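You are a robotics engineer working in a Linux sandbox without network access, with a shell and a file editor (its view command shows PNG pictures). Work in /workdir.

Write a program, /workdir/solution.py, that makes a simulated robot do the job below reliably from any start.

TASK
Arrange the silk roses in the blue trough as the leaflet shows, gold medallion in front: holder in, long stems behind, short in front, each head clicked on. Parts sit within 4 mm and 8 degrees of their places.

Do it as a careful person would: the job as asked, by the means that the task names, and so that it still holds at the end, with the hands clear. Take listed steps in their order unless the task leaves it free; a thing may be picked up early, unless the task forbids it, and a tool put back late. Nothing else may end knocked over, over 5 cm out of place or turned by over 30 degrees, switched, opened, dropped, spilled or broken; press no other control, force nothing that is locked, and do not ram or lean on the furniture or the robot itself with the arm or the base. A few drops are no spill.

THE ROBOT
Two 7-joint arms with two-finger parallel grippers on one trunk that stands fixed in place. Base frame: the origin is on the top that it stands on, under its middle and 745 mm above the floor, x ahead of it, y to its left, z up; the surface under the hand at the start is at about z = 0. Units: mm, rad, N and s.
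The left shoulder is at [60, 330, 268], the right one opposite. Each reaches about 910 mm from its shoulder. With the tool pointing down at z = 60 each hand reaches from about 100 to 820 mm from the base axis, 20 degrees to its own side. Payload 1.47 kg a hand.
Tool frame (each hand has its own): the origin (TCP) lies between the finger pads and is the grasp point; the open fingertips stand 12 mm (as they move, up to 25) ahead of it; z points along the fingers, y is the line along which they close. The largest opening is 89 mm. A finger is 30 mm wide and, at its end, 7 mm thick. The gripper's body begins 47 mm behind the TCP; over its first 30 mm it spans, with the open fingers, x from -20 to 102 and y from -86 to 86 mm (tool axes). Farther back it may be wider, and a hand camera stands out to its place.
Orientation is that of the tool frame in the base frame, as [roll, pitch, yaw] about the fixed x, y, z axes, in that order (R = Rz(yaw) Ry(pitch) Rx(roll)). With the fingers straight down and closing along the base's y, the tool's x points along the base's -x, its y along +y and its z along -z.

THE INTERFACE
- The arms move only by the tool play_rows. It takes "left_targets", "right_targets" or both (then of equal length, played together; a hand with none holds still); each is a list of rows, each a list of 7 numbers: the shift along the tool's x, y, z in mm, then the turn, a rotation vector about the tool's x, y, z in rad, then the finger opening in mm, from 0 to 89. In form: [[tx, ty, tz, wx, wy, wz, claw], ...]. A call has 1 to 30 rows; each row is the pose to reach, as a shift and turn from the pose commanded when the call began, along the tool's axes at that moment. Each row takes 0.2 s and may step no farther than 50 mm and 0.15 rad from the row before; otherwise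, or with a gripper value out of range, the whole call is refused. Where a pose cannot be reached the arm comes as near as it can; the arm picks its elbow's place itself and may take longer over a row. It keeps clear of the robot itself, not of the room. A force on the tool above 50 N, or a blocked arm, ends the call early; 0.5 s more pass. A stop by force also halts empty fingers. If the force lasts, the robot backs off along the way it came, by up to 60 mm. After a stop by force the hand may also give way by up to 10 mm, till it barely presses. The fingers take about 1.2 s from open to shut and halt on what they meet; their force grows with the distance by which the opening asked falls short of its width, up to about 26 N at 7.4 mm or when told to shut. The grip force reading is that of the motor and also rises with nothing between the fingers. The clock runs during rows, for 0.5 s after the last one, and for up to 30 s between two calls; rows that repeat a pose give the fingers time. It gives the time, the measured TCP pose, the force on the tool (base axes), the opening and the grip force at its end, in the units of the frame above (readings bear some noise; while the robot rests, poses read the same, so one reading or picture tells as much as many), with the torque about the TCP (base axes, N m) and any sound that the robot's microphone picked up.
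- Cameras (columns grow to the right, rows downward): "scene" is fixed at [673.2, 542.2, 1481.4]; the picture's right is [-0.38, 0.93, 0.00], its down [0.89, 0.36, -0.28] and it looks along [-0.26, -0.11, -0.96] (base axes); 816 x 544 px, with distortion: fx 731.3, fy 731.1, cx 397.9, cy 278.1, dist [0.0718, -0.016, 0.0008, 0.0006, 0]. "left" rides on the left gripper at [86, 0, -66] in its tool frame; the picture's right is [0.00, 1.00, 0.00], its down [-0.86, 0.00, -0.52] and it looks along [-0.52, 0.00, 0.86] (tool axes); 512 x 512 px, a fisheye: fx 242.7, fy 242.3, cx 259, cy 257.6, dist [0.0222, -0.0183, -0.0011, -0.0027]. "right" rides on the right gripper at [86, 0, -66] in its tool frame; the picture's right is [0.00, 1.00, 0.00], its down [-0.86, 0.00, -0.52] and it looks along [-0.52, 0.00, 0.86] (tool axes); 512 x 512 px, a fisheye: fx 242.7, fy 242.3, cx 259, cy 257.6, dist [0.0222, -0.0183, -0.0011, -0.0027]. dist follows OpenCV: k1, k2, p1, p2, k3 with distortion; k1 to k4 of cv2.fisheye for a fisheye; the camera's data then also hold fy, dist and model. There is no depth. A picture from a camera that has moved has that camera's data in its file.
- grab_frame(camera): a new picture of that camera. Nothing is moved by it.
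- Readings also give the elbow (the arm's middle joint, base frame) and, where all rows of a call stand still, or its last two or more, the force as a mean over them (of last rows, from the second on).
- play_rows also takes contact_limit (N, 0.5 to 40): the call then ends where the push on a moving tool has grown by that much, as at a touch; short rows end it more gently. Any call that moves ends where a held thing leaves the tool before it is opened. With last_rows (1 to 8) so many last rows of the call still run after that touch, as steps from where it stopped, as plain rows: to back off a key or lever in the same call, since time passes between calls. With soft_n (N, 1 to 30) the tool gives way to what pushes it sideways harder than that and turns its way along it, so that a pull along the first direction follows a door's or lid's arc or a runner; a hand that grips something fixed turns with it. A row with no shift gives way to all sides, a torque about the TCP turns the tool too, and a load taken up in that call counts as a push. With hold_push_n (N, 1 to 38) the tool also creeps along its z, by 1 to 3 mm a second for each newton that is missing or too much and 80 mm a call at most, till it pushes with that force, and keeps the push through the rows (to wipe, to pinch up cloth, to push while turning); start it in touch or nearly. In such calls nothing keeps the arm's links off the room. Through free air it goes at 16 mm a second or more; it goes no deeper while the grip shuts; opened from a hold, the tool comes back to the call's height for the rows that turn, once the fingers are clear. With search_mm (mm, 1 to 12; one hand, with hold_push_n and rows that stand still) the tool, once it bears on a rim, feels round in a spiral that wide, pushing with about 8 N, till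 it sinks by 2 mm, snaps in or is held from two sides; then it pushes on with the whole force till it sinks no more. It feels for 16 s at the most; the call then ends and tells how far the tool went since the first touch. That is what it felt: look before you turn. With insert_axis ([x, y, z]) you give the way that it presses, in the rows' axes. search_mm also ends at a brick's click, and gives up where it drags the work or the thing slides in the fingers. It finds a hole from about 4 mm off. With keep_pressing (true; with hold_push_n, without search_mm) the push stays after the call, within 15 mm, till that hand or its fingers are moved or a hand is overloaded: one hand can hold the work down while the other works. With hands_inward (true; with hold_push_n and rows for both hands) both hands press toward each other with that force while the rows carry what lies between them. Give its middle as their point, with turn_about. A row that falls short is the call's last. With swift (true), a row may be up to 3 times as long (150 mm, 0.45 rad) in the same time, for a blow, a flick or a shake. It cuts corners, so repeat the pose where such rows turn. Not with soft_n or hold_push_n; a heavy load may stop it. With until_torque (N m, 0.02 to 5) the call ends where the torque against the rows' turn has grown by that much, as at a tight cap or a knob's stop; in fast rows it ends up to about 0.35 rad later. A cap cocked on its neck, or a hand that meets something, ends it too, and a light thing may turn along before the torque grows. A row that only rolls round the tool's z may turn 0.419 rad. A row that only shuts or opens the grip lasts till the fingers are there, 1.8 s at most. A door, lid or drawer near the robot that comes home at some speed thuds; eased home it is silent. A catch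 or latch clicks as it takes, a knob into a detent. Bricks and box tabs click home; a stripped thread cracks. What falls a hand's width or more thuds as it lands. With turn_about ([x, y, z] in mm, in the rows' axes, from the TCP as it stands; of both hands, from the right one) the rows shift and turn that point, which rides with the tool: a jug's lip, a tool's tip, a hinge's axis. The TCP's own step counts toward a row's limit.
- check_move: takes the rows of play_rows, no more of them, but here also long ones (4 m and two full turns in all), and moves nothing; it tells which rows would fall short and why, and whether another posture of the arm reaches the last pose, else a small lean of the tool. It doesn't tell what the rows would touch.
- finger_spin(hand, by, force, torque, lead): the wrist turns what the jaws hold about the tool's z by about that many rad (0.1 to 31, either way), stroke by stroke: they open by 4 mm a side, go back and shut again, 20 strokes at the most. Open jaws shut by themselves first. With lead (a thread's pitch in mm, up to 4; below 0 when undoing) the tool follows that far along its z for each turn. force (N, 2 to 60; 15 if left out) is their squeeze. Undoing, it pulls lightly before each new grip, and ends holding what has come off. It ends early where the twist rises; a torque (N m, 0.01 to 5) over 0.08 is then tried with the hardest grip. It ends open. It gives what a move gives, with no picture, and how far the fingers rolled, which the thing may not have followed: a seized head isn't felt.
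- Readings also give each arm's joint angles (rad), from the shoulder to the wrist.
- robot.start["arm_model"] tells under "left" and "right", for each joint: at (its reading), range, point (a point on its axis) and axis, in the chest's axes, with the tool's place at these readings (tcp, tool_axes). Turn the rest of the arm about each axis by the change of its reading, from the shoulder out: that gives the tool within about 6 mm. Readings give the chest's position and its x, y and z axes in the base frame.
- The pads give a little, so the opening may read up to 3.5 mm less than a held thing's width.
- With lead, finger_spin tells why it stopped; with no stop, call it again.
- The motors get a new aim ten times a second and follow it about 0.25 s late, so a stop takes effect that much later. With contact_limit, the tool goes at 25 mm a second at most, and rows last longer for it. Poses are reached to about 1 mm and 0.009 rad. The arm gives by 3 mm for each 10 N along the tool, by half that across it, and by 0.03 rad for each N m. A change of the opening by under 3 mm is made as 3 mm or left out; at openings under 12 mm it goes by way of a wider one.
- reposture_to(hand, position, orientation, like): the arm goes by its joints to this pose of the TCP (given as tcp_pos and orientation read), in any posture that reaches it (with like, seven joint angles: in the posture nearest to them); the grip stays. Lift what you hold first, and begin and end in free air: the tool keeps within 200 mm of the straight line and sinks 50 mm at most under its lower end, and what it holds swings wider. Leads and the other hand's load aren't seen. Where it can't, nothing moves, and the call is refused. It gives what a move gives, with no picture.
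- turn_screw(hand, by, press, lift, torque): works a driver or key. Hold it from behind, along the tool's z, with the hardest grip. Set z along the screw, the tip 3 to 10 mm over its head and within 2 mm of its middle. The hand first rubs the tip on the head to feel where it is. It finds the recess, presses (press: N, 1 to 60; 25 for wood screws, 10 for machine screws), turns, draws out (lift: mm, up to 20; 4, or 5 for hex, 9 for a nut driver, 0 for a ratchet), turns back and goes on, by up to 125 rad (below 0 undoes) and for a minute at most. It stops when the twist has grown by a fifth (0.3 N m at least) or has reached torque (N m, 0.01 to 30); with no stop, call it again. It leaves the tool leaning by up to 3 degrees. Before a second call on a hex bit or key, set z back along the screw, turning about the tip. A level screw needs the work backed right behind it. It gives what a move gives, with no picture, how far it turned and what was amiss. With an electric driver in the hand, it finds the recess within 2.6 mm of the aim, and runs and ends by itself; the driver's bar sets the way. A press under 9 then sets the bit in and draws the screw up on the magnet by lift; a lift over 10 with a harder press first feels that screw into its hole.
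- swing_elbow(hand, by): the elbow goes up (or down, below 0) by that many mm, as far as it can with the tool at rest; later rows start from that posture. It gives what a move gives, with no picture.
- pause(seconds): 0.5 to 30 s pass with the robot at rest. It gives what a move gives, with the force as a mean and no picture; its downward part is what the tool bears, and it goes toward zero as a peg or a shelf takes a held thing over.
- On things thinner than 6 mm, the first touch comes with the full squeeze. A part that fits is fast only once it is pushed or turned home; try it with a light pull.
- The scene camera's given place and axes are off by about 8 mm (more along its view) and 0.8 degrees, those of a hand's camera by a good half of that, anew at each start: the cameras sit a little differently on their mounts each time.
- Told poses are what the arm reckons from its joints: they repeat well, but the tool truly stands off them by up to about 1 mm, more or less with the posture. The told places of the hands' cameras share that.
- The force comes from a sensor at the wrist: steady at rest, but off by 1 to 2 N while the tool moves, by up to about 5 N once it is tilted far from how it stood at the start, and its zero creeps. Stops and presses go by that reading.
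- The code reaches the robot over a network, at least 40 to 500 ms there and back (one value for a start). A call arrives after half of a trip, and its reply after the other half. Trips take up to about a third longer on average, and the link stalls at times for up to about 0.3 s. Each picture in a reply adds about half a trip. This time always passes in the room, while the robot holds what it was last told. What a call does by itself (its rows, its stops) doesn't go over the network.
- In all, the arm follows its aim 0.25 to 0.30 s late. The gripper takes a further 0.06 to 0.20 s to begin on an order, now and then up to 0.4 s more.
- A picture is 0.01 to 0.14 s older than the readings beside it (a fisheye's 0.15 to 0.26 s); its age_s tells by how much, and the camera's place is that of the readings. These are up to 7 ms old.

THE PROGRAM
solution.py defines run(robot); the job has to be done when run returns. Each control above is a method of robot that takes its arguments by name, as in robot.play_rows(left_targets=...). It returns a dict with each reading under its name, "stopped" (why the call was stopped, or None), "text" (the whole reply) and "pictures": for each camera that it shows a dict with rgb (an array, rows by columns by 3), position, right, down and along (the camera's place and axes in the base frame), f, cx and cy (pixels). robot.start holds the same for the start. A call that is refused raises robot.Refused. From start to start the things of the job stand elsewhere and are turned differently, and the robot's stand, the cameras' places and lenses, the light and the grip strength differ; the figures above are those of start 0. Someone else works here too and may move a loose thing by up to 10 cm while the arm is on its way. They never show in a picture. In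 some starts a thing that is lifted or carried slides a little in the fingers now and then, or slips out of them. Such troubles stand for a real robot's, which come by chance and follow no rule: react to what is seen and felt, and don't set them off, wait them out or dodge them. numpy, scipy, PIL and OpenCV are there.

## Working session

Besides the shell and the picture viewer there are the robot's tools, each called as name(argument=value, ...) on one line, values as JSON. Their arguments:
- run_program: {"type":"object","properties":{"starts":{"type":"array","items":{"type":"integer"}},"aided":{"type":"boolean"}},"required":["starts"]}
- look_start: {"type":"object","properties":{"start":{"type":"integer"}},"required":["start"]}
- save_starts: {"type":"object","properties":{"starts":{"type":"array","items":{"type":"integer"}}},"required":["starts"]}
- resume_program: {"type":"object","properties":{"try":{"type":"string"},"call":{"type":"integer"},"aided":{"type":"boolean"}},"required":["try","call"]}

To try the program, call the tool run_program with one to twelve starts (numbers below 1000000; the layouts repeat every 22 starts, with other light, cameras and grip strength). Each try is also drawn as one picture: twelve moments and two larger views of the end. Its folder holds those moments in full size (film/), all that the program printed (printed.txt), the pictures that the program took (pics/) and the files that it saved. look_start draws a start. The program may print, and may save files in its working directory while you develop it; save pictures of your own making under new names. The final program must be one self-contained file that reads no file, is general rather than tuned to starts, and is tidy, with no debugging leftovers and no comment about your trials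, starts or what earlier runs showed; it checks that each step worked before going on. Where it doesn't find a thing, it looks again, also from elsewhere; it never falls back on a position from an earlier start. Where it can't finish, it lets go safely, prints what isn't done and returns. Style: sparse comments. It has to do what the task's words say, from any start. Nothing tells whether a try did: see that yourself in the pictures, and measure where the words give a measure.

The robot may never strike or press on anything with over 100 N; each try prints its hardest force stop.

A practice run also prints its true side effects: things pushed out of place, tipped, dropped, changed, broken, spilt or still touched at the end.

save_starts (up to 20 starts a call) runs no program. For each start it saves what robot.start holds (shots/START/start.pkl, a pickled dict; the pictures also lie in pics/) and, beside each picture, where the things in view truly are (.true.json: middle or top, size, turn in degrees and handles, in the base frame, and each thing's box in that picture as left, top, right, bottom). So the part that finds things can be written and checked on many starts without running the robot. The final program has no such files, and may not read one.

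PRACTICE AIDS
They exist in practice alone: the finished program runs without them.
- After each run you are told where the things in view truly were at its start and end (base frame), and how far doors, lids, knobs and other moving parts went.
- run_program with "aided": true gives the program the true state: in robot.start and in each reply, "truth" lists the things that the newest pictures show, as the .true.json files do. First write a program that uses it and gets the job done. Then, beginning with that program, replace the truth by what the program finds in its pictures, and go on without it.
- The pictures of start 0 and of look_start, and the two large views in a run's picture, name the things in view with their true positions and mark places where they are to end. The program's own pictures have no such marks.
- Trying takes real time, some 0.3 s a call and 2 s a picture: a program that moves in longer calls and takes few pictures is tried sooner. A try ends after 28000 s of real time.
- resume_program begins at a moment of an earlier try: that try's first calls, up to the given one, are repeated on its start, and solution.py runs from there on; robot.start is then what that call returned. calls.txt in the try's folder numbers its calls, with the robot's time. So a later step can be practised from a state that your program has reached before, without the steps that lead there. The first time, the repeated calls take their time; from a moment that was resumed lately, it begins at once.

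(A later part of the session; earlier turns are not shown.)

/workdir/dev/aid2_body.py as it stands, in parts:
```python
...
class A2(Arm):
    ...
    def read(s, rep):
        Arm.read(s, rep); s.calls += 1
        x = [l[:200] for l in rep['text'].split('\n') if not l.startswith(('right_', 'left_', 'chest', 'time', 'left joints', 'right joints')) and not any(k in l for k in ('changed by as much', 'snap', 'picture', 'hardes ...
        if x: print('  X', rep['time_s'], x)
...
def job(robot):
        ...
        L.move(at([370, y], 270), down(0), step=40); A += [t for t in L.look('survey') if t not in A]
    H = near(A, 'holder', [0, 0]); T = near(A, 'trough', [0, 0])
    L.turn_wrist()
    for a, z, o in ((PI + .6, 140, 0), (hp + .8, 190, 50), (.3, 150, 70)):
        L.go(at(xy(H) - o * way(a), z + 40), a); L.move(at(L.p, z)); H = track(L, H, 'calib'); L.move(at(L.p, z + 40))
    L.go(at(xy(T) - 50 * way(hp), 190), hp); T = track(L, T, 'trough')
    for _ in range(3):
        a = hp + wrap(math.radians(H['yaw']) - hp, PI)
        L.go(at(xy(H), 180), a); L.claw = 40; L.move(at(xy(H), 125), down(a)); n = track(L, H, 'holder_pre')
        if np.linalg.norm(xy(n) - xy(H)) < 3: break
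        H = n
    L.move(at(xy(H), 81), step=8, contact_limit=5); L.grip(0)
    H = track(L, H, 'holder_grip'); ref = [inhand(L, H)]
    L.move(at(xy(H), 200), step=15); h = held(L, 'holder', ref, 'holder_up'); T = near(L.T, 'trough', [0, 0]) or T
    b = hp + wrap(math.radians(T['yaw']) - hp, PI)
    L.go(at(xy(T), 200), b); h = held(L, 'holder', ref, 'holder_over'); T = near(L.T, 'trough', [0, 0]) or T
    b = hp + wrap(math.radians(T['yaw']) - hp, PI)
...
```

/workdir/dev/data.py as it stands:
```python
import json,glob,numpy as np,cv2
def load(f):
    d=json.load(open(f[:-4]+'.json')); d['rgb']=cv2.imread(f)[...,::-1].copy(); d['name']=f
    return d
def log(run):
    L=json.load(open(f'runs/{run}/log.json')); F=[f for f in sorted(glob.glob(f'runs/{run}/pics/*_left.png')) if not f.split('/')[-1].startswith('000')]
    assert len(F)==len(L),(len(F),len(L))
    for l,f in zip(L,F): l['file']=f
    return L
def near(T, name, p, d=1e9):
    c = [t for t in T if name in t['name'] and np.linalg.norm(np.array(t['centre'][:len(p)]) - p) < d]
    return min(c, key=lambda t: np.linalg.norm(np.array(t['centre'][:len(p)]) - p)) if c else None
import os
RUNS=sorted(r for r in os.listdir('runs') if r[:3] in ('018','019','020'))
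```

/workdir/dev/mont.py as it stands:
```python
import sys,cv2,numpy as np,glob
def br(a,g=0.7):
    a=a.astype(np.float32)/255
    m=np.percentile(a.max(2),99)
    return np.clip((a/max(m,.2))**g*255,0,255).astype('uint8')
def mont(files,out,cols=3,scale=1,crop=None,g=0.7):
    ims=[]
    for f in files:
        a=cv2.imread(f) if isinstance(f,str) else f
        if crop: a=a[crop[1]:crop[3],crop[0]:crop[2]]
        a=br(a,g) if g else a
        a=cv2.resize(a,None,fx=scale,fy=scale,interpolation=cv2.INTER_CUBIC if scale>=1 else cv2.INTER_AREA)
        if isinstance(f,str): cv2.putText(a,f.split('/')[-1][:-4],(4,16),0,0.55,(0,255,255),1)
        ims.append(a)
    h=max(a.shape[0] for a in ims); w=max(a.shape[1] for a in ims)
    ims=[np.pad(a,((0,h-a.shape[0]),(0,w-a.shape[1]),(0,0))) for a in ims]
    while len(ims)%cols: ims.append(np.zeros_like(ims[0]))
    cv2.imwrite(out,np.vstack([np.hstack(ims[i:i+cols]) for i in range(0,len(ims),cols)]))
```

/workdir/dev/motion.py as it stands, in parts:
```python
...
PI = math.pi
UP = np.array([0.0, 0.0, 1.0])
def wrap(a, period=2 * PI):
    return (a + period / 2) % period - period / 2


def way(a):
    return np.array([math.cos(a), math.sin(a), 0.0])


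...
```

View /workdir/v/a.png

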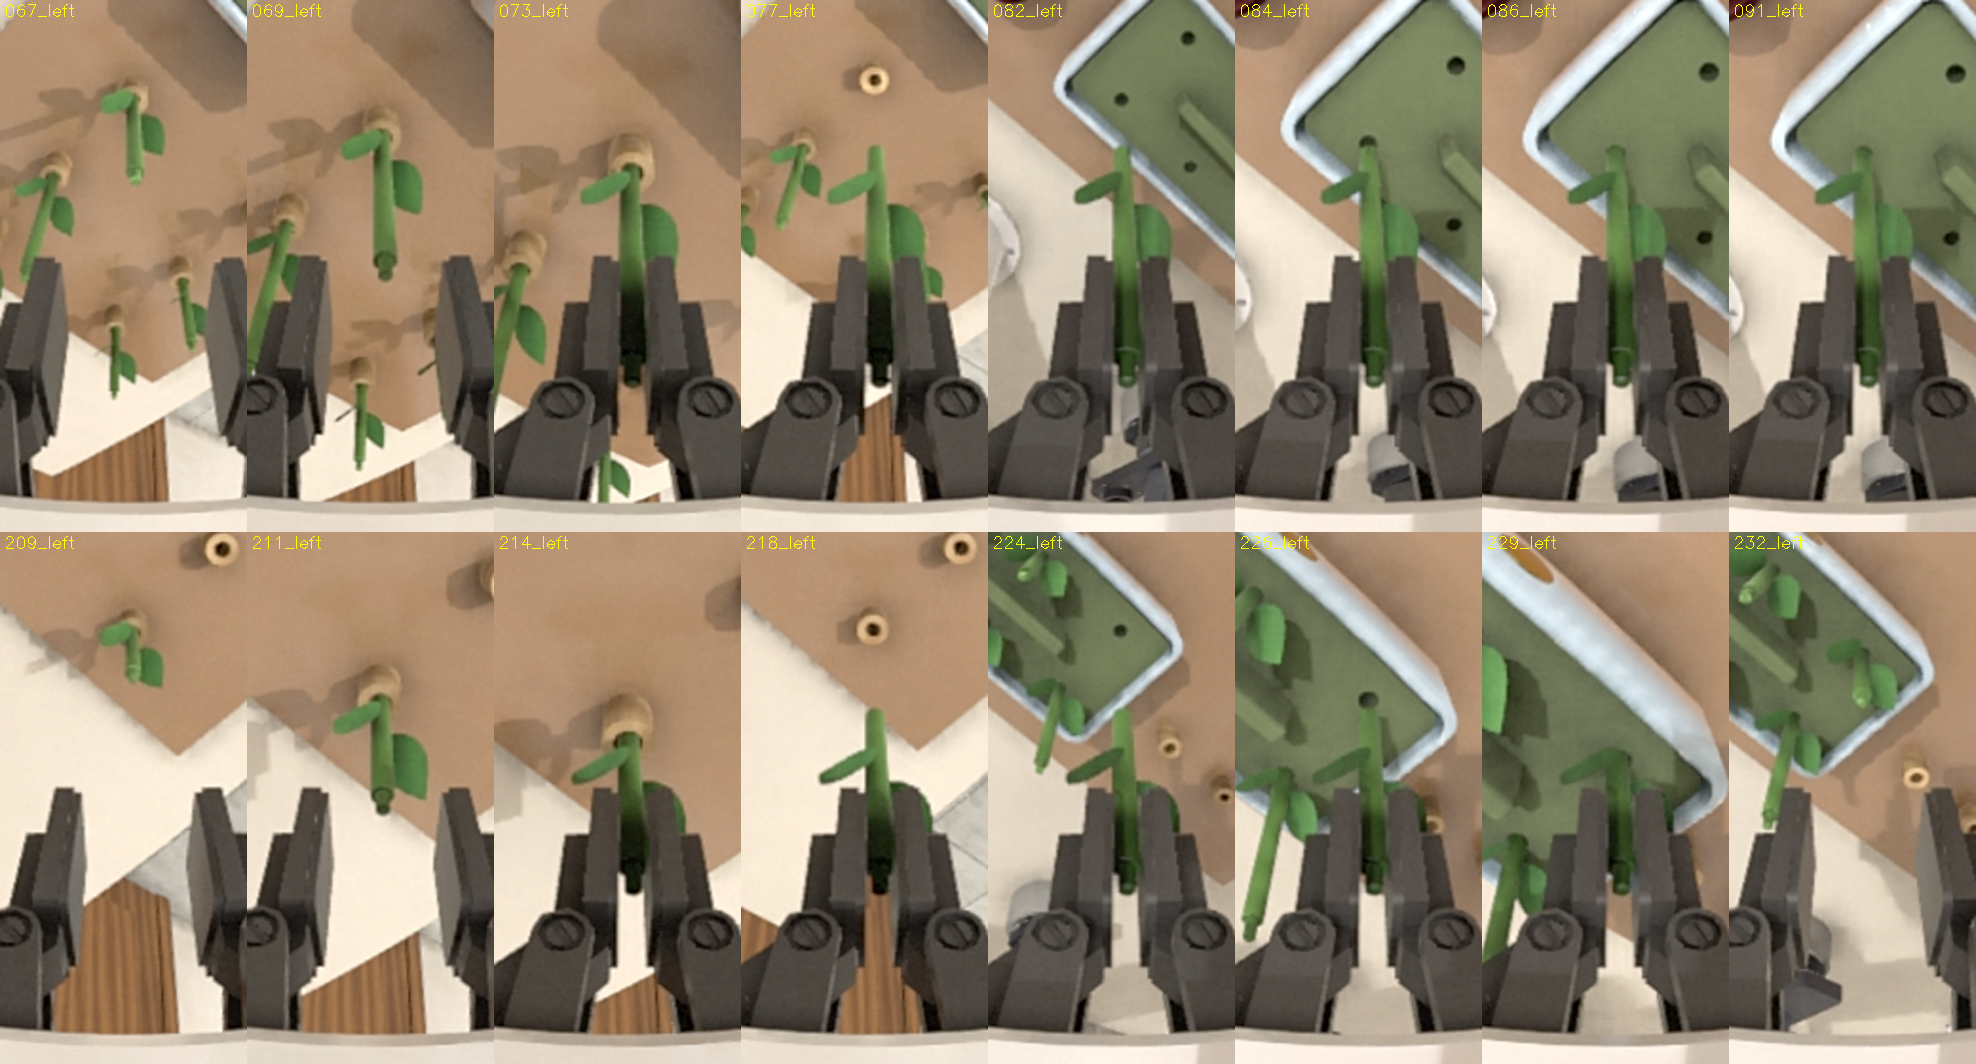

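```bash
cd /workdir && python -c "
import sys; sys.path.insert(0,'dev')
from data import *
from mont import *
L=log('020_start13')
ix=[i for i,l in enumerate(L) if l['tag'].startswith('head') and l['tag'] not in ('head_on','head_up','head_miss')]
sel=ix[:7]+ix[21:28]+ix[-7:]
print([(L[i]['tag'],np.round(L[i]['p']).tolist()) for i in sel])
mont([L[i]['file'] for i in sel],'v/a.png',cols=7,scale=1.4,crop=(160,130,360,410))
"
```

```text
[('head_view', [420.0, 378.0, 250.0]), ('head_top', [420.0, 368.0, 130.0]), ('head_pre', [420.0, 418.0, 100.0]), ('head_grip', [420.0, 418.0, 58.0]), ('head_over', [328.0, 180.0, 260.0]), ('head_mid', [328.0, 181.0, 202.0]), ('head_done', [328.0, 181.0, 265.0]), ('head_view', [425.0, 460.0, 250.0]), ('head_top', [425.0, 450.0, 130.0]), ('head_pre', [425.0, 500.0, 99.0]), ('head_grip', [424.0, 500.0, 58.0]), ('head_over', [272.0, 184.0, 260.0]), ('head_mid', [272.0, 184.0, 237.0]), ('head_done', [274.0, 184.0, 265.0]), ('head_view', [310.0, 549.0, 250.0]), ('head_top', [311.0, 538.0, 129.0]), ('head_pre', [310.0, 590.0, 100.0]), ('head_grip', [310.0, 589.0, 57.0]), ('head_over', [282.0, 315.0, 260.0]), ('head_mid', [281.0, 317.0, 237.0]), ('head_done', [282.0, 316.0, 265.0])]
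```

View /workdir/v/a.png

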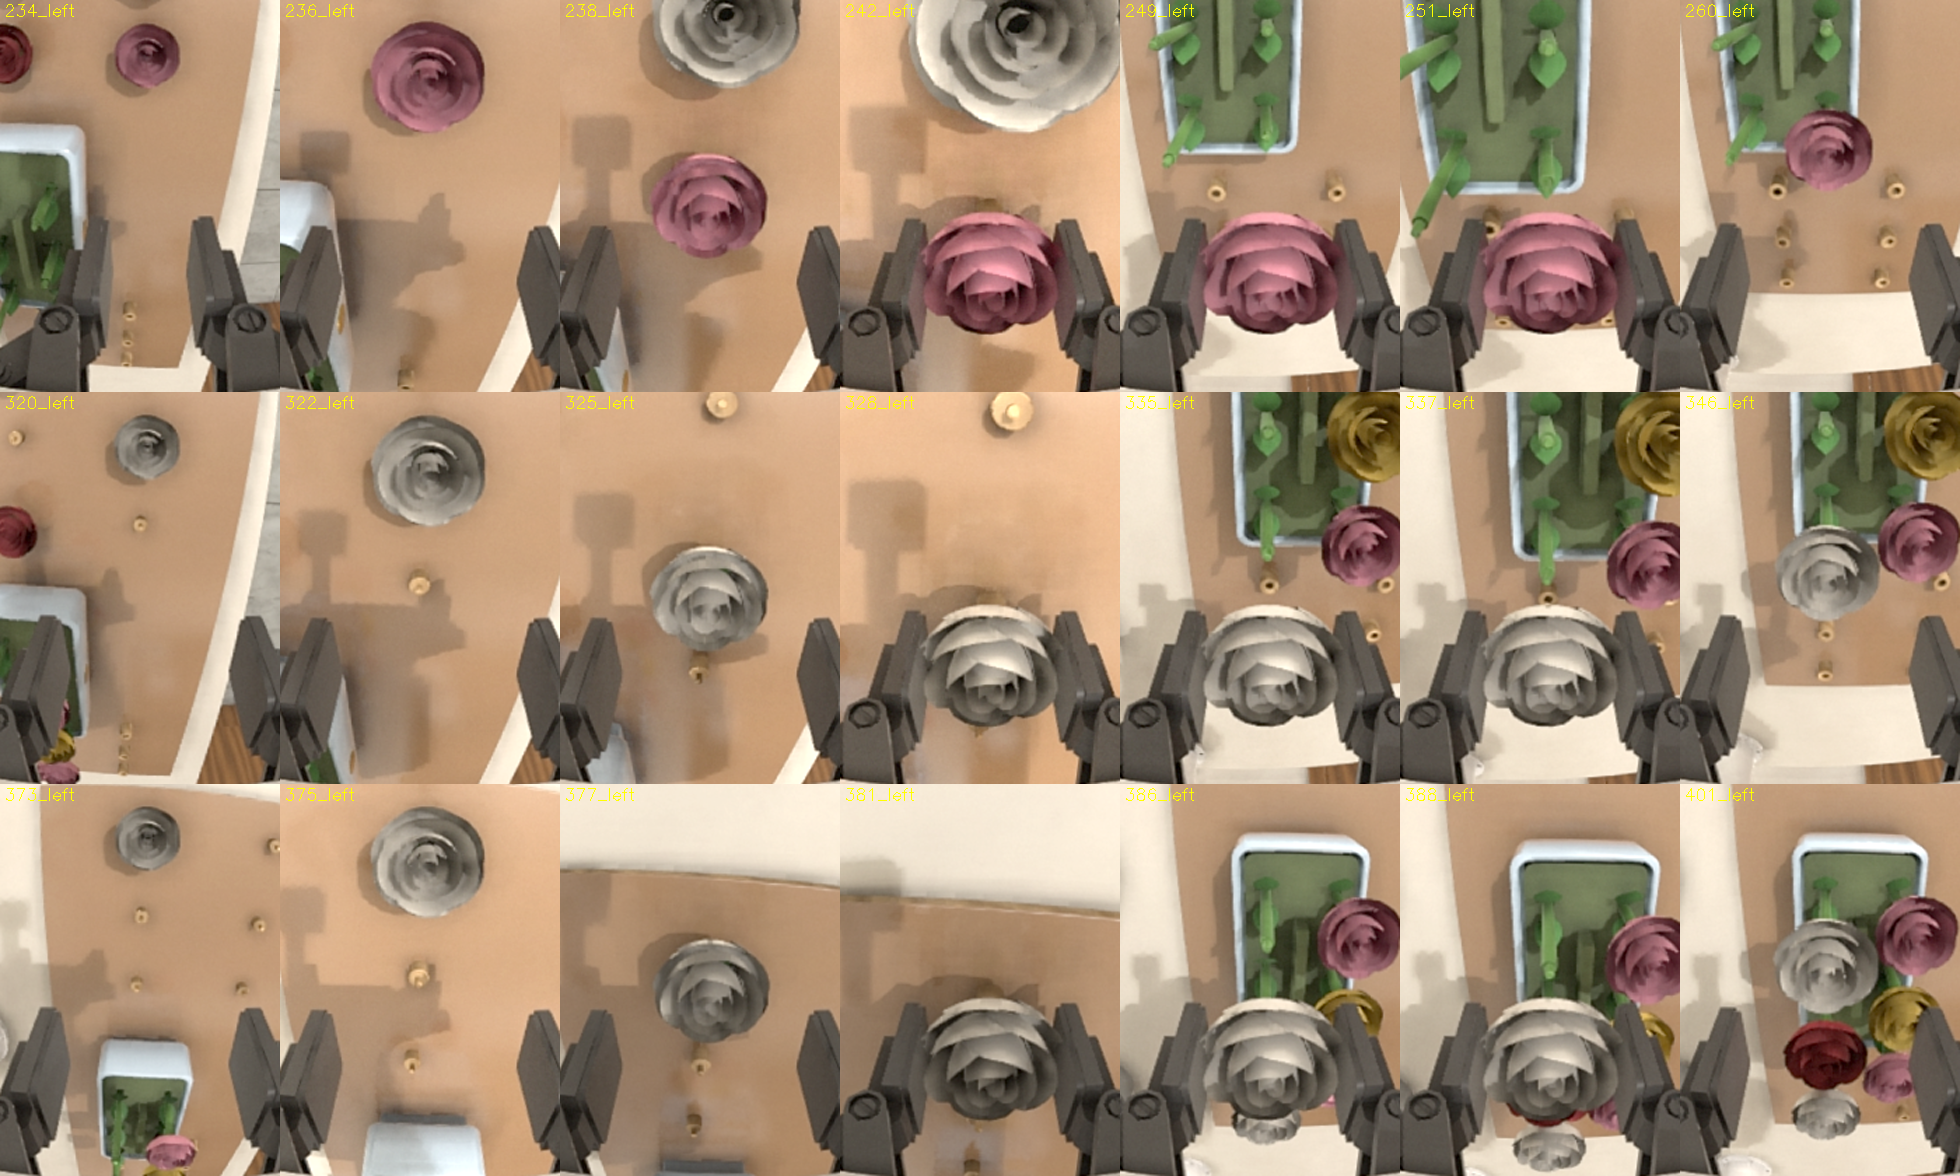

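```bash
cd /workdir && cat > dev/vis0.py <<'EOF'
HOLES = np.array([[66.0 * i, 28.0 * j, 0.0] for i in (-1, 0, 1) for j in (-1, 1)])


def spin(a):
    return np.column_stack([way(a), way(a + PI / 2), UP])


def ramp(v, lo, hi):
    return np.clip((v - lo) / (hi - lo), 0, 1).astype(np.float32)


def box(xs, ys, zs):
    return np.array([[x, y, z] for x in xs for y in ys for z in zs], float)


class View:
    """A picture of the hand camera, white-balanced on the gripper's body."""

    def __init__(self, picture, arm, mount):
        self.tcp, self.tool, self.gap = arm.p, arm.R, arm.gap
        axes = np.column_stack([picture[key] for key in ("right", "down", "along")])
        self.told = np.array(picture["position"], float), Rot.from_matrix(axes).as_matrix()
        self.f, self.c = np.array([picture["f"], picture["fy"]]), np.array([picture["cx"], picture["cy"]])
        self.k = np.array(picture["dist"], float)
        self.place(mount)
        rgb = picture["rgb"].astype(np.float32)
        rgb = cv2.GaussianBlur(rgb / np.median(rgb[470:495, 215:300], (0, 1)), (0, 0), 0.6) + 0.02
        self.light = rgb[..., 1]
        self.r, self.b = np.log(rgb[..., 0] / self.light), np.log(rgb[..., 2] / self.light)
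        self.green = np.minimum(-self.r, -0.6 * self.b)
        self.open = self.free_of_hand()

    def place(self, mount):
        p, R = self.told
        self.p, self.R = p + R @ mount[:3], R @ Rot.from_rotvec(mount[3:]).as_matrix()
        return self

    def bend(self, t):
        return 1 + t ** 2 * (self.k[0] + t ** 2 * (self.k[1] + t ** 2 * (self.k[2] + t ** 2 * self.k[3])))

    def pixel(self, points):
        X = (points - self.p) @ self.R
        r = np.hypot(X[..., 0], X[..., 1]) + 1e-9
        t = np.arctan2(r, X[..., 2])
        return X[..., :2] * (t * self.bend(np.minimum(t, 1.4)) / r)[..., None] * self.f + self.c

    def hit(self, pixels, z):
        """Where the rays through these pixels meet the level z."""
        x = (pixels - self.c) / self.f
        t = r = np.hypot(x[..., 0], x[..., 1]) + 1e-9
        for _ in range(5):
            t = r / self.bend(t)
        ray = np.concatenate([x * (np.sin(t) / r)[..., None], np.cos(t)[..., None]], -1) @ self.R.T
        return self.p + ray * ((z - self.p[2]) / np.minimum(ray[..., 2], -0.05))[..., None]

    def free_of_hand(self):
        mask = np.zeros(self.light.shape, np.uint8)
        cv2.circle(mask, (round(self.c[0]), round(self.c[1])), 262, 1, -1)
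        g, tip = self.gap / 2, 25.5 - 13 * (self.gap / 89) ** 2.5
        finger = np.vstack([box((-16, 16), (g, g + 8), [tip]), box((-16, 16), (g, g + 15), (tip - 13, tip - 42))])
        link = np.vstack([box((-14, 14), (g + 2, g + 26), [tip - 40]), box((-9, 9), (20, g + 55), [-52])])
        parts = [part * [1, side, 1] for part in (finger, link) for side in (-1, 1)]
        for part in parts + [box([-24, 31], np.linspace(-55, 55, 9), [-46])]:
            outline = cv2.convexHull(self.pixel(self.tcp + part @ self.tool.T).astype(np.float32))
            cv2.fillConvexPoly(mask, outline.round().astype(np.int32), 0)
        mask[420:] = 0
        return cv2.erode(mask, np.ones((3, 3), np.uint8))

    def holes(self):
        """Pixels of small dark spots in the holder's green."""
        around = cv2.medianBlur((np.clip(self.light, 0, 1) * 255).astype(np.uint8), 25) / 255
        dark = 1 - self.light / np.maximum(around, 0.03)
        count, labels, stats, _ = cv2.connectedComponentsWithStats(((dark > 0.3) & (self.open > 0)).astype(np.uint8))
        found = []
        for n in range(1, count):
            x, y, w, h, area = stats[n]
            if 8 < area < 330 and area > 0.55 * w * h and max(w, h) < 2 * min(w, h) and min(x, y) > 4:
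                crop = np.s_[y - 4:y + h + 4, x - 4:x + w + 4]
                spot = cv2.dilate((labels[crop] == n).astype(np.uint8), np.ones((3, 3), np.uint8)) > 0
                if np.mean(self.green[crop][~spot] > 0.08) > 0.8 and self.open[crop][spot].all():
                    m = cv2.moments(ramp(dark[crop], 0.12, 0.42) * spot)
                    found.append([x - 4 + m["m10"] / m["m00"], y - 4 + m["m01"] / m["m00"]])
        return np.array(found).reshape(-1, 2)


def match_holes(view, z, slack):
    """Place and heading of the hole pattern at level z, with the holes' numbers and pixels."""
    pixels = view.holes()
    spots = view.hit(pixels, z)
    best = []
    for a, b in itertools.combinations(spots, 2):
        for i, j in itertools.permutations(range(6), 2):
            d, e = b - a, HOLES[j] - HOLES[i]
            if abs(np.linalg.norm(d) - np.linalg.norm(e)) < slack:
                yaw = math.atan2(d[1], d[0]) - math.atan2(e[1], e[0])
                model = (HOLES - (HOLES[i] + HOLES[j]) / 2) @ spin(yaw).T + (a + b) / 2
                apart = np.linalg.norm(model[:, None] - spots, axis=2)
                seen = np.flatnonzero(apart.min(1) < slack)
                if len(seen) > len(best) and abs(wrap(yaw - PI / 2)) <= PI / 2:
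                    best, found = seen, (model.mean(0), wrap(yaw), seen, pixels[apart.argmin(1)[seen]])
    return found if len(best) >= 4 else None
EOF
cat > dev/off.py <<'EOF'
import sys,itertools,time,pickle; sys.path.insert(0,'dev')
from data import *
from mont import *
import types
np.set_printoptions(precision=2,suppress=True,linewidth=170)
def setup(g,*files):
    for f in files: exec(open(f'dev/{f}.py').read(),g)
def arm(l): return types.SimpleNamespace(p=np.array(l['p']),R=np.array(l['R']),gap=l['gap'])
def wb(v): 
    n=np.dstack([np.exp(v.b),np.ones_like(v.b),np.exp(v.r)])*v.light[...,None]
    return np.clip(n**.8*200,0,255).astype('u1')
cm=lambda a,lo,hi: cv2.applyColorMap((np.clip((a-lo)/(hi-lo),0,1)*255).astype('u1'),cv2.COLORMAP_TURBO)
EOF
cat > dev/u1.py <<'EOF'
from off import *
setup(globals(),'motion','vis0')
M={}
for r in RUNS:
    L=log(r); obs=[]; 
    for l in L:
        if l['tag'] in('survey','calib','holder_pre','trough'):
            v=View(load(l['file']),arm(l),np.zeros(6)); m=match_holes(v,53,5); t=near(l['truth'],'holder',[0,0])
            if m and l['tag'] in('calib','holder_pre'): obs.append((v,m,t))
            if 0: print(r,l['tag'],len(v.holes()),m and (m[0]-t['centre'],round(math.degrees(m[1])-t['yaw']%180,1),len(m[2])))
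    def res(x):
        return np.concatenate([(v.place(x[:6]).pixel(HOLES[m[2]]*[x[6]/66,x[7]/28,1]@spin(x[9+3*k]).T+[x[10+3*k],x[11+3*k],x[8]])-m[3]).ravel() for (v,m,t),k in zip(obs,K)]+[x[:3]*.03])
    cs=[tuple(t['centre']+[t['yaw']]) for v,m,t in obs]; U=list(dict.fromkeys(cs)); K=[U.index(c) for c in cs]
    x0=np.r_[np.zeros(6),66,28,53,np.concatenate([np.r_[obs[K.index(k)][1][1],obs[K.index(k)][1][0][:2]] for k in range(len(U))])]
    s=least_squares(res,x0,loss='soft_l1',f_scale=.5,x_scale='jac')
    print(r,[len(m[2]) for v,m,t in obs],K,s.x[:3],s.x[3:6]*1e3,s.x[6:9],'rms %.2f'%s.fun.std(),s.x[10:12]-U[0][:2],round(math.degrees(s.x[9])-U[0][3]%180,1))
EOF
python dev/u1.py
```

```text
018_start10 [6, 6, 6, 4] [0, 0, 0, 0] [-34.15  30.69  -4.75] [  94.24  200.37 -127.5 ] [75.41 32.39 47.38] rms 19.71 [-0.7   9.08] 11.8
019_start11 [6, 4] [0, 0] [  2.48 -33.66 -10.75] [   2.89  345.9  -577.82] [66.13 28.04 31.51] rms 0.22 [-6.   46.18] 38.1
019_start2 [6, 6, 6, 4] [0, 0, 0, 0] [-37.5   16.75   8.82] [ 125.69  240.1  -134.99] [77.19 33.16 15.68] rms 18.05 [-0.89  9.08] 12.9
019_start5 [6, 6, 6, 4] [0, 0, 0, 0] [-26.82  14.13   4.28] [  97.28  199.43 -124.58] [74.75 32.13 37.3 ] rms 19.93 [0.15 7.61] 11.4
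019_start6 [6, 6, 6, 4] [0, 1, 1, 1] [-57.22  85.35  20.64] [   91.92 -1567.48  2446.93] [83.16 35.95 38.49] rms 1.75 [-61.16 -99.82] -165.6
019_start7 [6, 6, 6, 4] [0, 0, 0, 0] [-85.94  50.08 175.55] [ 391.99  719.17 -589.33] [ 103.48   46.55 -158.5 ] rms 10.95 [-19.06  39.11] 51.6
019_start8 [6, 6, 6, 4] [0, 0, 0, 0] [-52.7  156.16  19.3 ] [ 454.76  816.9  -797.76] [91.47 38.88 69.93] rms 10.63 [-28.61  28.77] 64.4
020_start12 [6, 6, 6, 4] [0, 0, 0, 0] [-52.24 138.3   41.67] [ 457.15  795.67 -802.55] [89.99 38.04 46.06] rms 10.94 [-28.02  28.03] 63.4
020_start13 [6, 6, 6, 4] [0, 0, 0, 0] [-51.87   3.07 287.69] [ 484.99  752.35 -788.35] [  91.62   38.65 -250.47] rms 10.37 [-29.29  30.71] 62.4
020_start14 [6, 6, 6, 4] [0, 0, 0, 0] [-35.75  -0.51  40.26] [ 132.19  236.97 -145.65] [ 78.02  33.45 -19.34] rms 17.64 [-0.7  11.56] 13.9
020_start15 [6, 6, 6, 4, 4] [0, 0, 0, 1, 1] [    8.66 -1162.56  1956.17] [ -49.12 -229.94  318.11] [   39.09    16.63 -2156.46] rms 10.02 [  3.19 -10.49] -22.5
020_start16 [6, 6, 6, 4] [0, 0, 0, 0] [-43.02  37.09  -2.18] [ 121.94  285.5  -168.16] [80.17 34.45 37.2 ] rms 18.00 [ 1.8  12.23] 16.2
020_start17 [6, 6, 6, 4, 4] [0, 0, 0, 1, 1] [10.18 10.64 -6.74] [  3.53 -67.81  35.58] [60.38 25.78 78.54] rms 19.06 [-2.86 -4.46] -3.0
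020_start18 [6, 6, 6, 4] [0, 0, 0, 0] [-32.29  31.58  -5.96] [ 118.31  258.06 -152.93] [77.36 33.27 51.55] rms 19.29 [-0.78  9.52] 14.6
020_start9 [6, 6, 6, 4] [0, 0, 0, 0] [-30.36   2.    16.05] [ 52.59 169.14 -96.88] [74.04 31.61 15.3 ] rms 19.63 [-1.19  5.61] 9.0
```

```bash
cd /workdir && sed -i "s/if m and l\['tag'\] in('calib','holder_pre')/if m and len(m[2])>4 and l['tag'] in('calib','holder_pre')/" dev/u1.py && python dev/u1.py; cat > dev/u2.py <<'EOF'
from off import *
setup(globals(),'motion','vis0')
out=[]
L=log('019_start11')
for l in L[4:7]+[L[8],L[9],L[21]]+[l for l in L if l['tag']=='head_mid'][:2]:
    v=View(load(l['file']),arm(l),np.zeros(6)); im=wb(v); im[v.open==0]=im[v.open==0]//2+np.array([0,0,90],'u1')
    for q in v.holes(): cv2.circle(im,tuple(int(x) for x in q.round()),9,(0,255,255))
    out.append(im)
mont(out,'v/a.png',4,.95,g=0)
EOF
python dev/u2.py
```

```text
018_start10 [6, 6, 6] [0, 0, 0] [-4.35  4.45  2.65] [-2.18 -3.12 -4.46] [66.25 28.09 52.8 ] rms 0.11 [0.15 1.02] 0.1
019_start11 [6] [0] [ 0. -0.  0.] [-0.02 -1.46 -3.5 ] [64.5  27.32 45.27] rms 0.04 [ 4.58 -4.64] -0.3
019_start2 [6, 6, 6] [0, 0, 0] [ 0.44 -2.4  -1.45] [7.79 3.94 2.71] [66.2  28.09 47.5 ] rms 0.06 [ 0.02 -0.46] -0.3
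019_start5 [6, 6, 6] [0, 0, 0] [1.44 0.29 0.01] [  8.49   8.06 -13.42] [66.09 28.06 58.9 ] rms 0.08 [0.59 0.01] 0.7
019_start6 [6, 6, 6] [0, 1, 1] [-1.58  1.39  0.84] [-2.43 -1.85 -3.73] [65.05 27.59 53.78] rms 0.06 [-1.54 16.41] 0.1
019_start7 [6, 6, 6] [0, 0, 0] [ 0.62  0.11 -0.18] [-1.76  2.46 -9.87] [66.33 28.15 52.57] rms 0.10 [1.   1.22] 0.1
019_start8 [6, 6, 6] [0, 0, 0] [1.56 1.83 1.16] [ 2.99 -9.44  0.99] [65.72 27.87 49.57] rms 0.08 [ 0.69 -0.32] 0.1
020_start12 [6, 6, 6] [0, 0, 0] [-2.95 -0.13  0.66] [ 1.91  5.66 -1.57] [66.06 28.02 51.89] rms 0.14 [ 1.07 -0.65] -0.1
020_start13 [6, 6, 6] [0, 0, 0] [-2.81 -0.85 -0.4 ] [  4.94 -10.77  -3.37] [65.61 27.84 45.06] rms 0.09 [-0.44 -0.06] 0.5
020_start14 [6, 6, 6] [0, 0, 0] [ 1.93 -1.01 -0.82] [15.57 -3.47 -1.27] [66.42 28.16 49.23] rms 0.08 [0.17 1.51] 0.3
020_start15 [6, 6, 6] [0, 0, 0] [-4.67  1.4  -0.12] [-3.17 -2.43 10.1 ] [66.63 28.29 52.29] rms 0.08 [ 1.19 -0.13] -0.6
020_start16 [6, 6, 6] [0, 0, 0] [-0.02  4.29  3.14] [-2.13 -0.74 -4.76] [66.26 28.13 52.29] rms 0.08 [2.49 0.08] 0.1
020_start17 [6, 6, 6] [0, 0, 0] [1.36 0.45 0.43] [-3.85 -5.   11.9 ] [65.84 27.94 55.49] rms 0.06 [-1.32 -2.14] -0.3
020_start18 [6, 6, 6] [0, 0, 0] [2.49 3.15 1.79] [-1.24 11.5  -3.1 ] [65.48 27.74 62.52] rms 0.13 [ 0.12 -0.8 ] 0.3
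020_start9 [6, 6, 6] [0, 0, 0] [-2.42 -1.24 -1.12] [-20.69  -8.89   1.01] [65.59 27.86 52.47] rms 0.10 [-1.05 -1.41] -0.7
```

View /workdir/v/a.png

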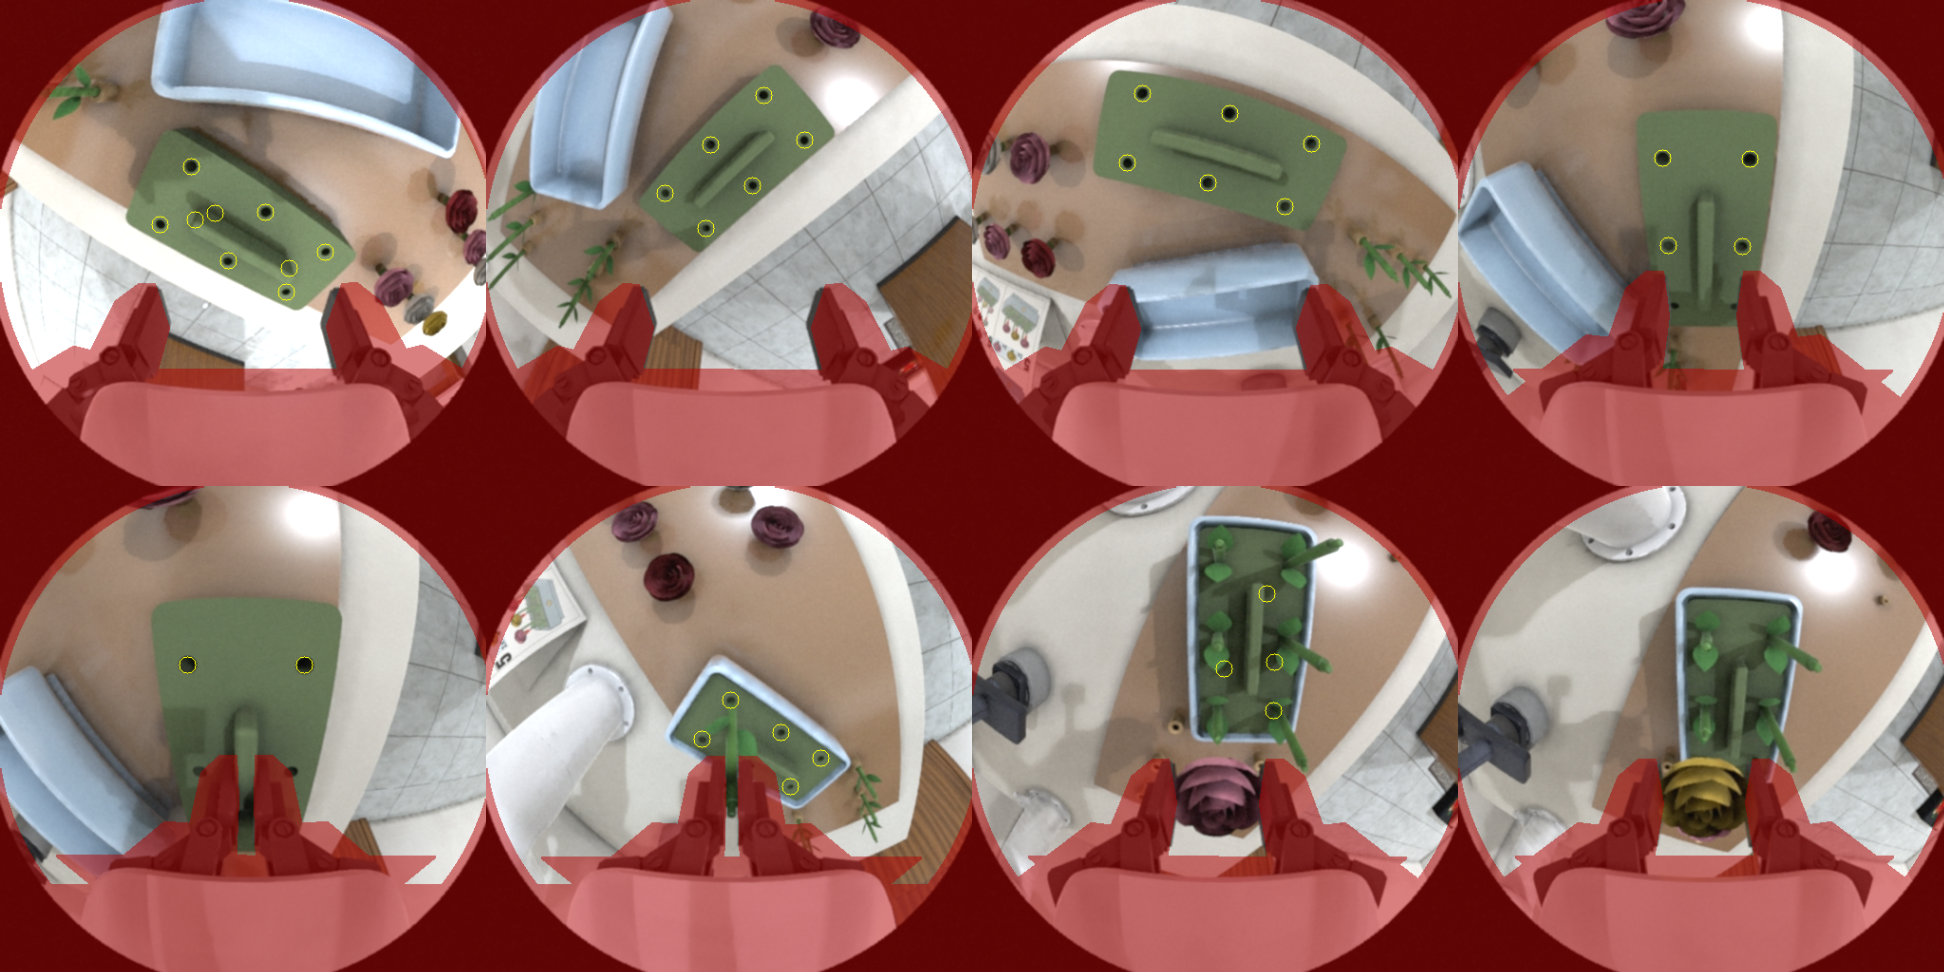

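```bash
cd /workdir && cat > dev/u1.py <<'EOF'
from off import *
setup(globals(),'motion','vis0')
M={}
for r in RUNS:
    L=log(r); obs=[]; 
    for l in L:
        if l['tag'] in('calib',):
            v=View(load(l['file']),arm(l),np.zeros(6)); m=match_holes(v,53,5); t=near(l['truth'],'holder',[0,0])
            if m and len(m[2])>4: obs.append((v,m,t))
            else: print(r,m,v.hit(v.holes(),53))
    def res(x):
        return np.concatenate([(v.place(x[:6]).pixel(HOLES[m[2]]@spin(x[6+3*k]).T+[x[7+3*k],x[8+3*k],53])-m[3]).ravel() for (v,m,t),k in zip(obs,K)]+[x[:3]*.05,x[3:6]*20])
    cs=[tuple(t['centre']+[t['yaw']]) for v,m,t in obs]; U=list(dict.fromkeys(cs)); K=[U.index(c) for c in cs]
    x0=np.r_[np.zeros(6),np.concatenate([np.r_[obs[K.index(k)][1][1],obs[K.index(k)][1][0][:2]] for k in range(len(U))])]
    s=least_squares(res,x0,loss='soft_l1',f_scale=.5,x_scale='jac')
    print(r,[len(m[2]) for v,m,t in obs],K,s.x[:3],s.x[3:6]*1e3,'rms %.2f'%s.fun.std(),s.x[7:9]-U[0][:2],round(math.degrees(s.x[6])-U[0][3]%180,1))
    M[r]=s.x[:6]
pickle.dump(M,open('dev/mounts.pkl','wb'))
EOF
python dev/u1.py
```

```text
018_start10 [6, 6, 6] [0, 0, 0] [-3.96  4.37  3.02] [-2.21 -5.48 -4.  ] rms 0.13 [0.09 0.93] 0.0
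019_start11 None [[393.44 176.62  53.  ]
 [392.76 237.5   53.  ]
 [413.81 208.3   53.  ]
 [426.41 198.35  53.  ]
 [444.99 177.21  53.  ]
 [392.13 298.51  53.  ]
 [444.16 238.03  53.  ]
 [422.01 283.64  53.  ]
 [443.74 298.95  53.  ]]
019_start11 (array([410.37, 300.16,  53.  ]), 1.5821019089920867, array([0, 1, 2, 3]), array([[270.52, 118.64],
       [247.63, 191.95],
       [178.81,  97.83],
       [163.47, 171.3 ]])) [[438.39 298.02  53.  ]
 [439.08 236.94  53.  ]
 [439.81 175.7   53.  ]
 [386.54 297.52  53.  ]
 [387.17 236.57  53.  ]
 [387.77 175.22  53.  ]]
019_start11 [6] [0] [  0.02   5.13 -11.56] [-1.95 -0.43 -0.26] rms 0.15 [ 4.76 -4.18] -0.5
019_start2 [6, 6, 6] [0, 0, 0] [ 0.85  0.29 -5.67] [7.61 1.37 3.78] rms 0.09 [-0.02 -0.55] -0.4
019_start5 [6, 6, 6] [0, 0, 0] [ 1.69 -2.91  5.28] [  8.03   6.01 -12.02] rms 0.11 [ 0.6  -0.07] 0.6
019_start6 [6, 6, 6] [0, 1, 1] [-0.9   2.   -0.72] [-2.34 -4.43 -2.81] rms 0.09 [-0.84 17.08] 0.0
019_start7 [6, 6, 6] [0, 0, 0] [1.25 0.06 0.22] [-2.09 -1.75 -8.3 ] rms 0.12 [0.92 1.06] -0.1
019_start8 [6, 6, 6] [0, 0, 0] [ 1.08  3.76 -2.47] [ 2.73 -6.46  0.52] rms 0.11 [ 0.78 -0.21] 0.2
020_start12 [6, 6, 6] [0, 0, 0] [-2.76  0.35 -0.18] [ 1.6   4.38 -1.02] rms 0.14 [ 1.07 -0.69] -0.1
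020_start13 [6, 6, 6] [0, 0, 0] [-3.63  3.42 -8.15] [ 4.51 -6.16 -3.83] rms 0.15 [-0.32  0.07] 0.6
020_start14 [6, 6, 6] [0, 0, 0] [ 2.49  0.65 -3.06] [15.46 -7.12 -0.25] rms 0.13 [0.06 1.34] 0.2
020_start15 [6, 6, 6] [0, 0, 0] [-3.74  1.52  0.77] [-2.24 -7.76 10.59] rms 0.18 [ 1.   -0.33] -0.8
020_start16 [6, 6, 6] [0, 0, 0] [0.35 4.51 3.17] [-1.88 -3.18 -4.1 ] rms 0.11 [ 2.41 -0.02] 0.0
020_start17 [6, 6, 6] [0, 0, 0] [ 1.01 -0.65  2.23] [-3.31 -2.55 10.69] rms 0.08 [-1.31 -2.06] -0.2
020_start18 [6, 6, 6] [0, 0, 0] [ 2.04 -1.64  8.7 ] [-2.4  14.33 -2.7 ] rms 0.20 [ 0.26 -0.66] 0.4
020_start9 [6, 6, 6] [0, 0, 0] [-3.32 -0.55 -2.44] [-19.75  -3.3   -0.66] rms 0.15 [-0.96 -1.22] -0.5
```

```bash
cd /workdir && cat > dev/u2.py <<'EOF'
from off import *
setup(globals(),'motion','vis0')
M=pickle.load(open('dev/mounts.pkl','rb'))
out=[]
for r in ('019_start2','020_start13','020_start15','020_start18'):
    L=log(r)
    for l in [[l for l in L if l['tag']==t][k] for t,k in(('trough',0),('holder_near',0),('head_mid',1))]:
        v=View(load(l['file']),arm(l),M[r]); out+=[wb(v),cm(v.b-v.r,-.6,.6)]
mont(out,'v/a.png',6,.85,crop=(70,0,450,380),g=0)
EOF
python dev/u2.py
```

```text
Traceback (most recent call last):
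  File "/workdir/dev/u2.py", line 7, in <module>
    for l in [[l for l in L if l['tag']==t][k] for t,k in(('trough',0),('holder_near',0),('head_mid',1))]:
              ~~~~~~~~~~~~~~~~~~~~~~~~~~~~~^^^
IndexError: list index out of range
```

View /workdir/v/a.png

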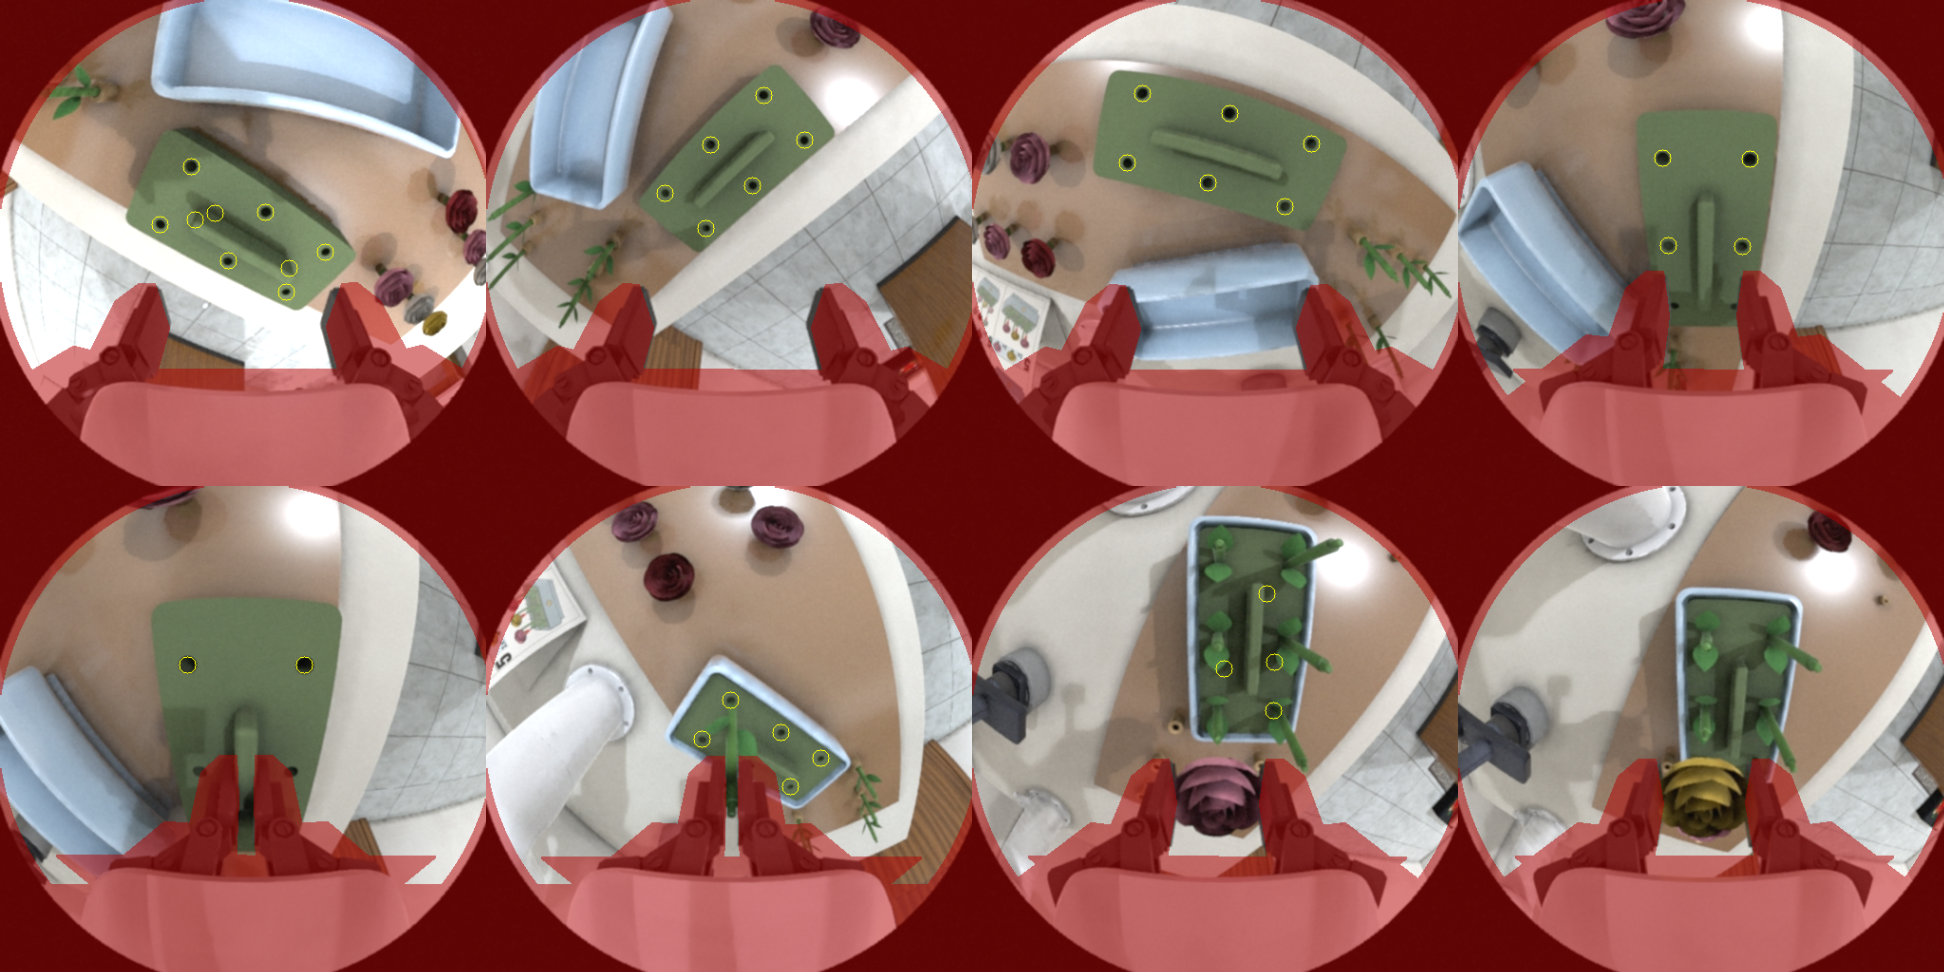

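```bash
cd /workdir && python - <<'EOF'
import sys; sys.path.insert(0,'dev')
from data import *
for r in RUNS: L=log(r); print(r,len(L),sum(l['tag']=='head_done' for l in L),end=' | ')
EOF
sed -i "s/('019_start2','020_start13','020_start15','020_start18')/('019_start2','020_start13','020_start15','019_start8')/" dev/u2.py; python dev/u2.py && echo ok
```

```text
018_start10 109 6 | 019_start11 108 6 | 019_start2 113 6 | 019_start5 111 6 | 019_start6 109 6 | 019_start7 109 6 | 019_start8 112 6 | 020_start12 129 6 | 020_start13 125 6 | 020_start14 43 0 | 020_start15 124 6 | 020_start16 65 0 | 020_start17 130 6 | 020_start18 64 0 | 020_start9 131 6 | ok
```

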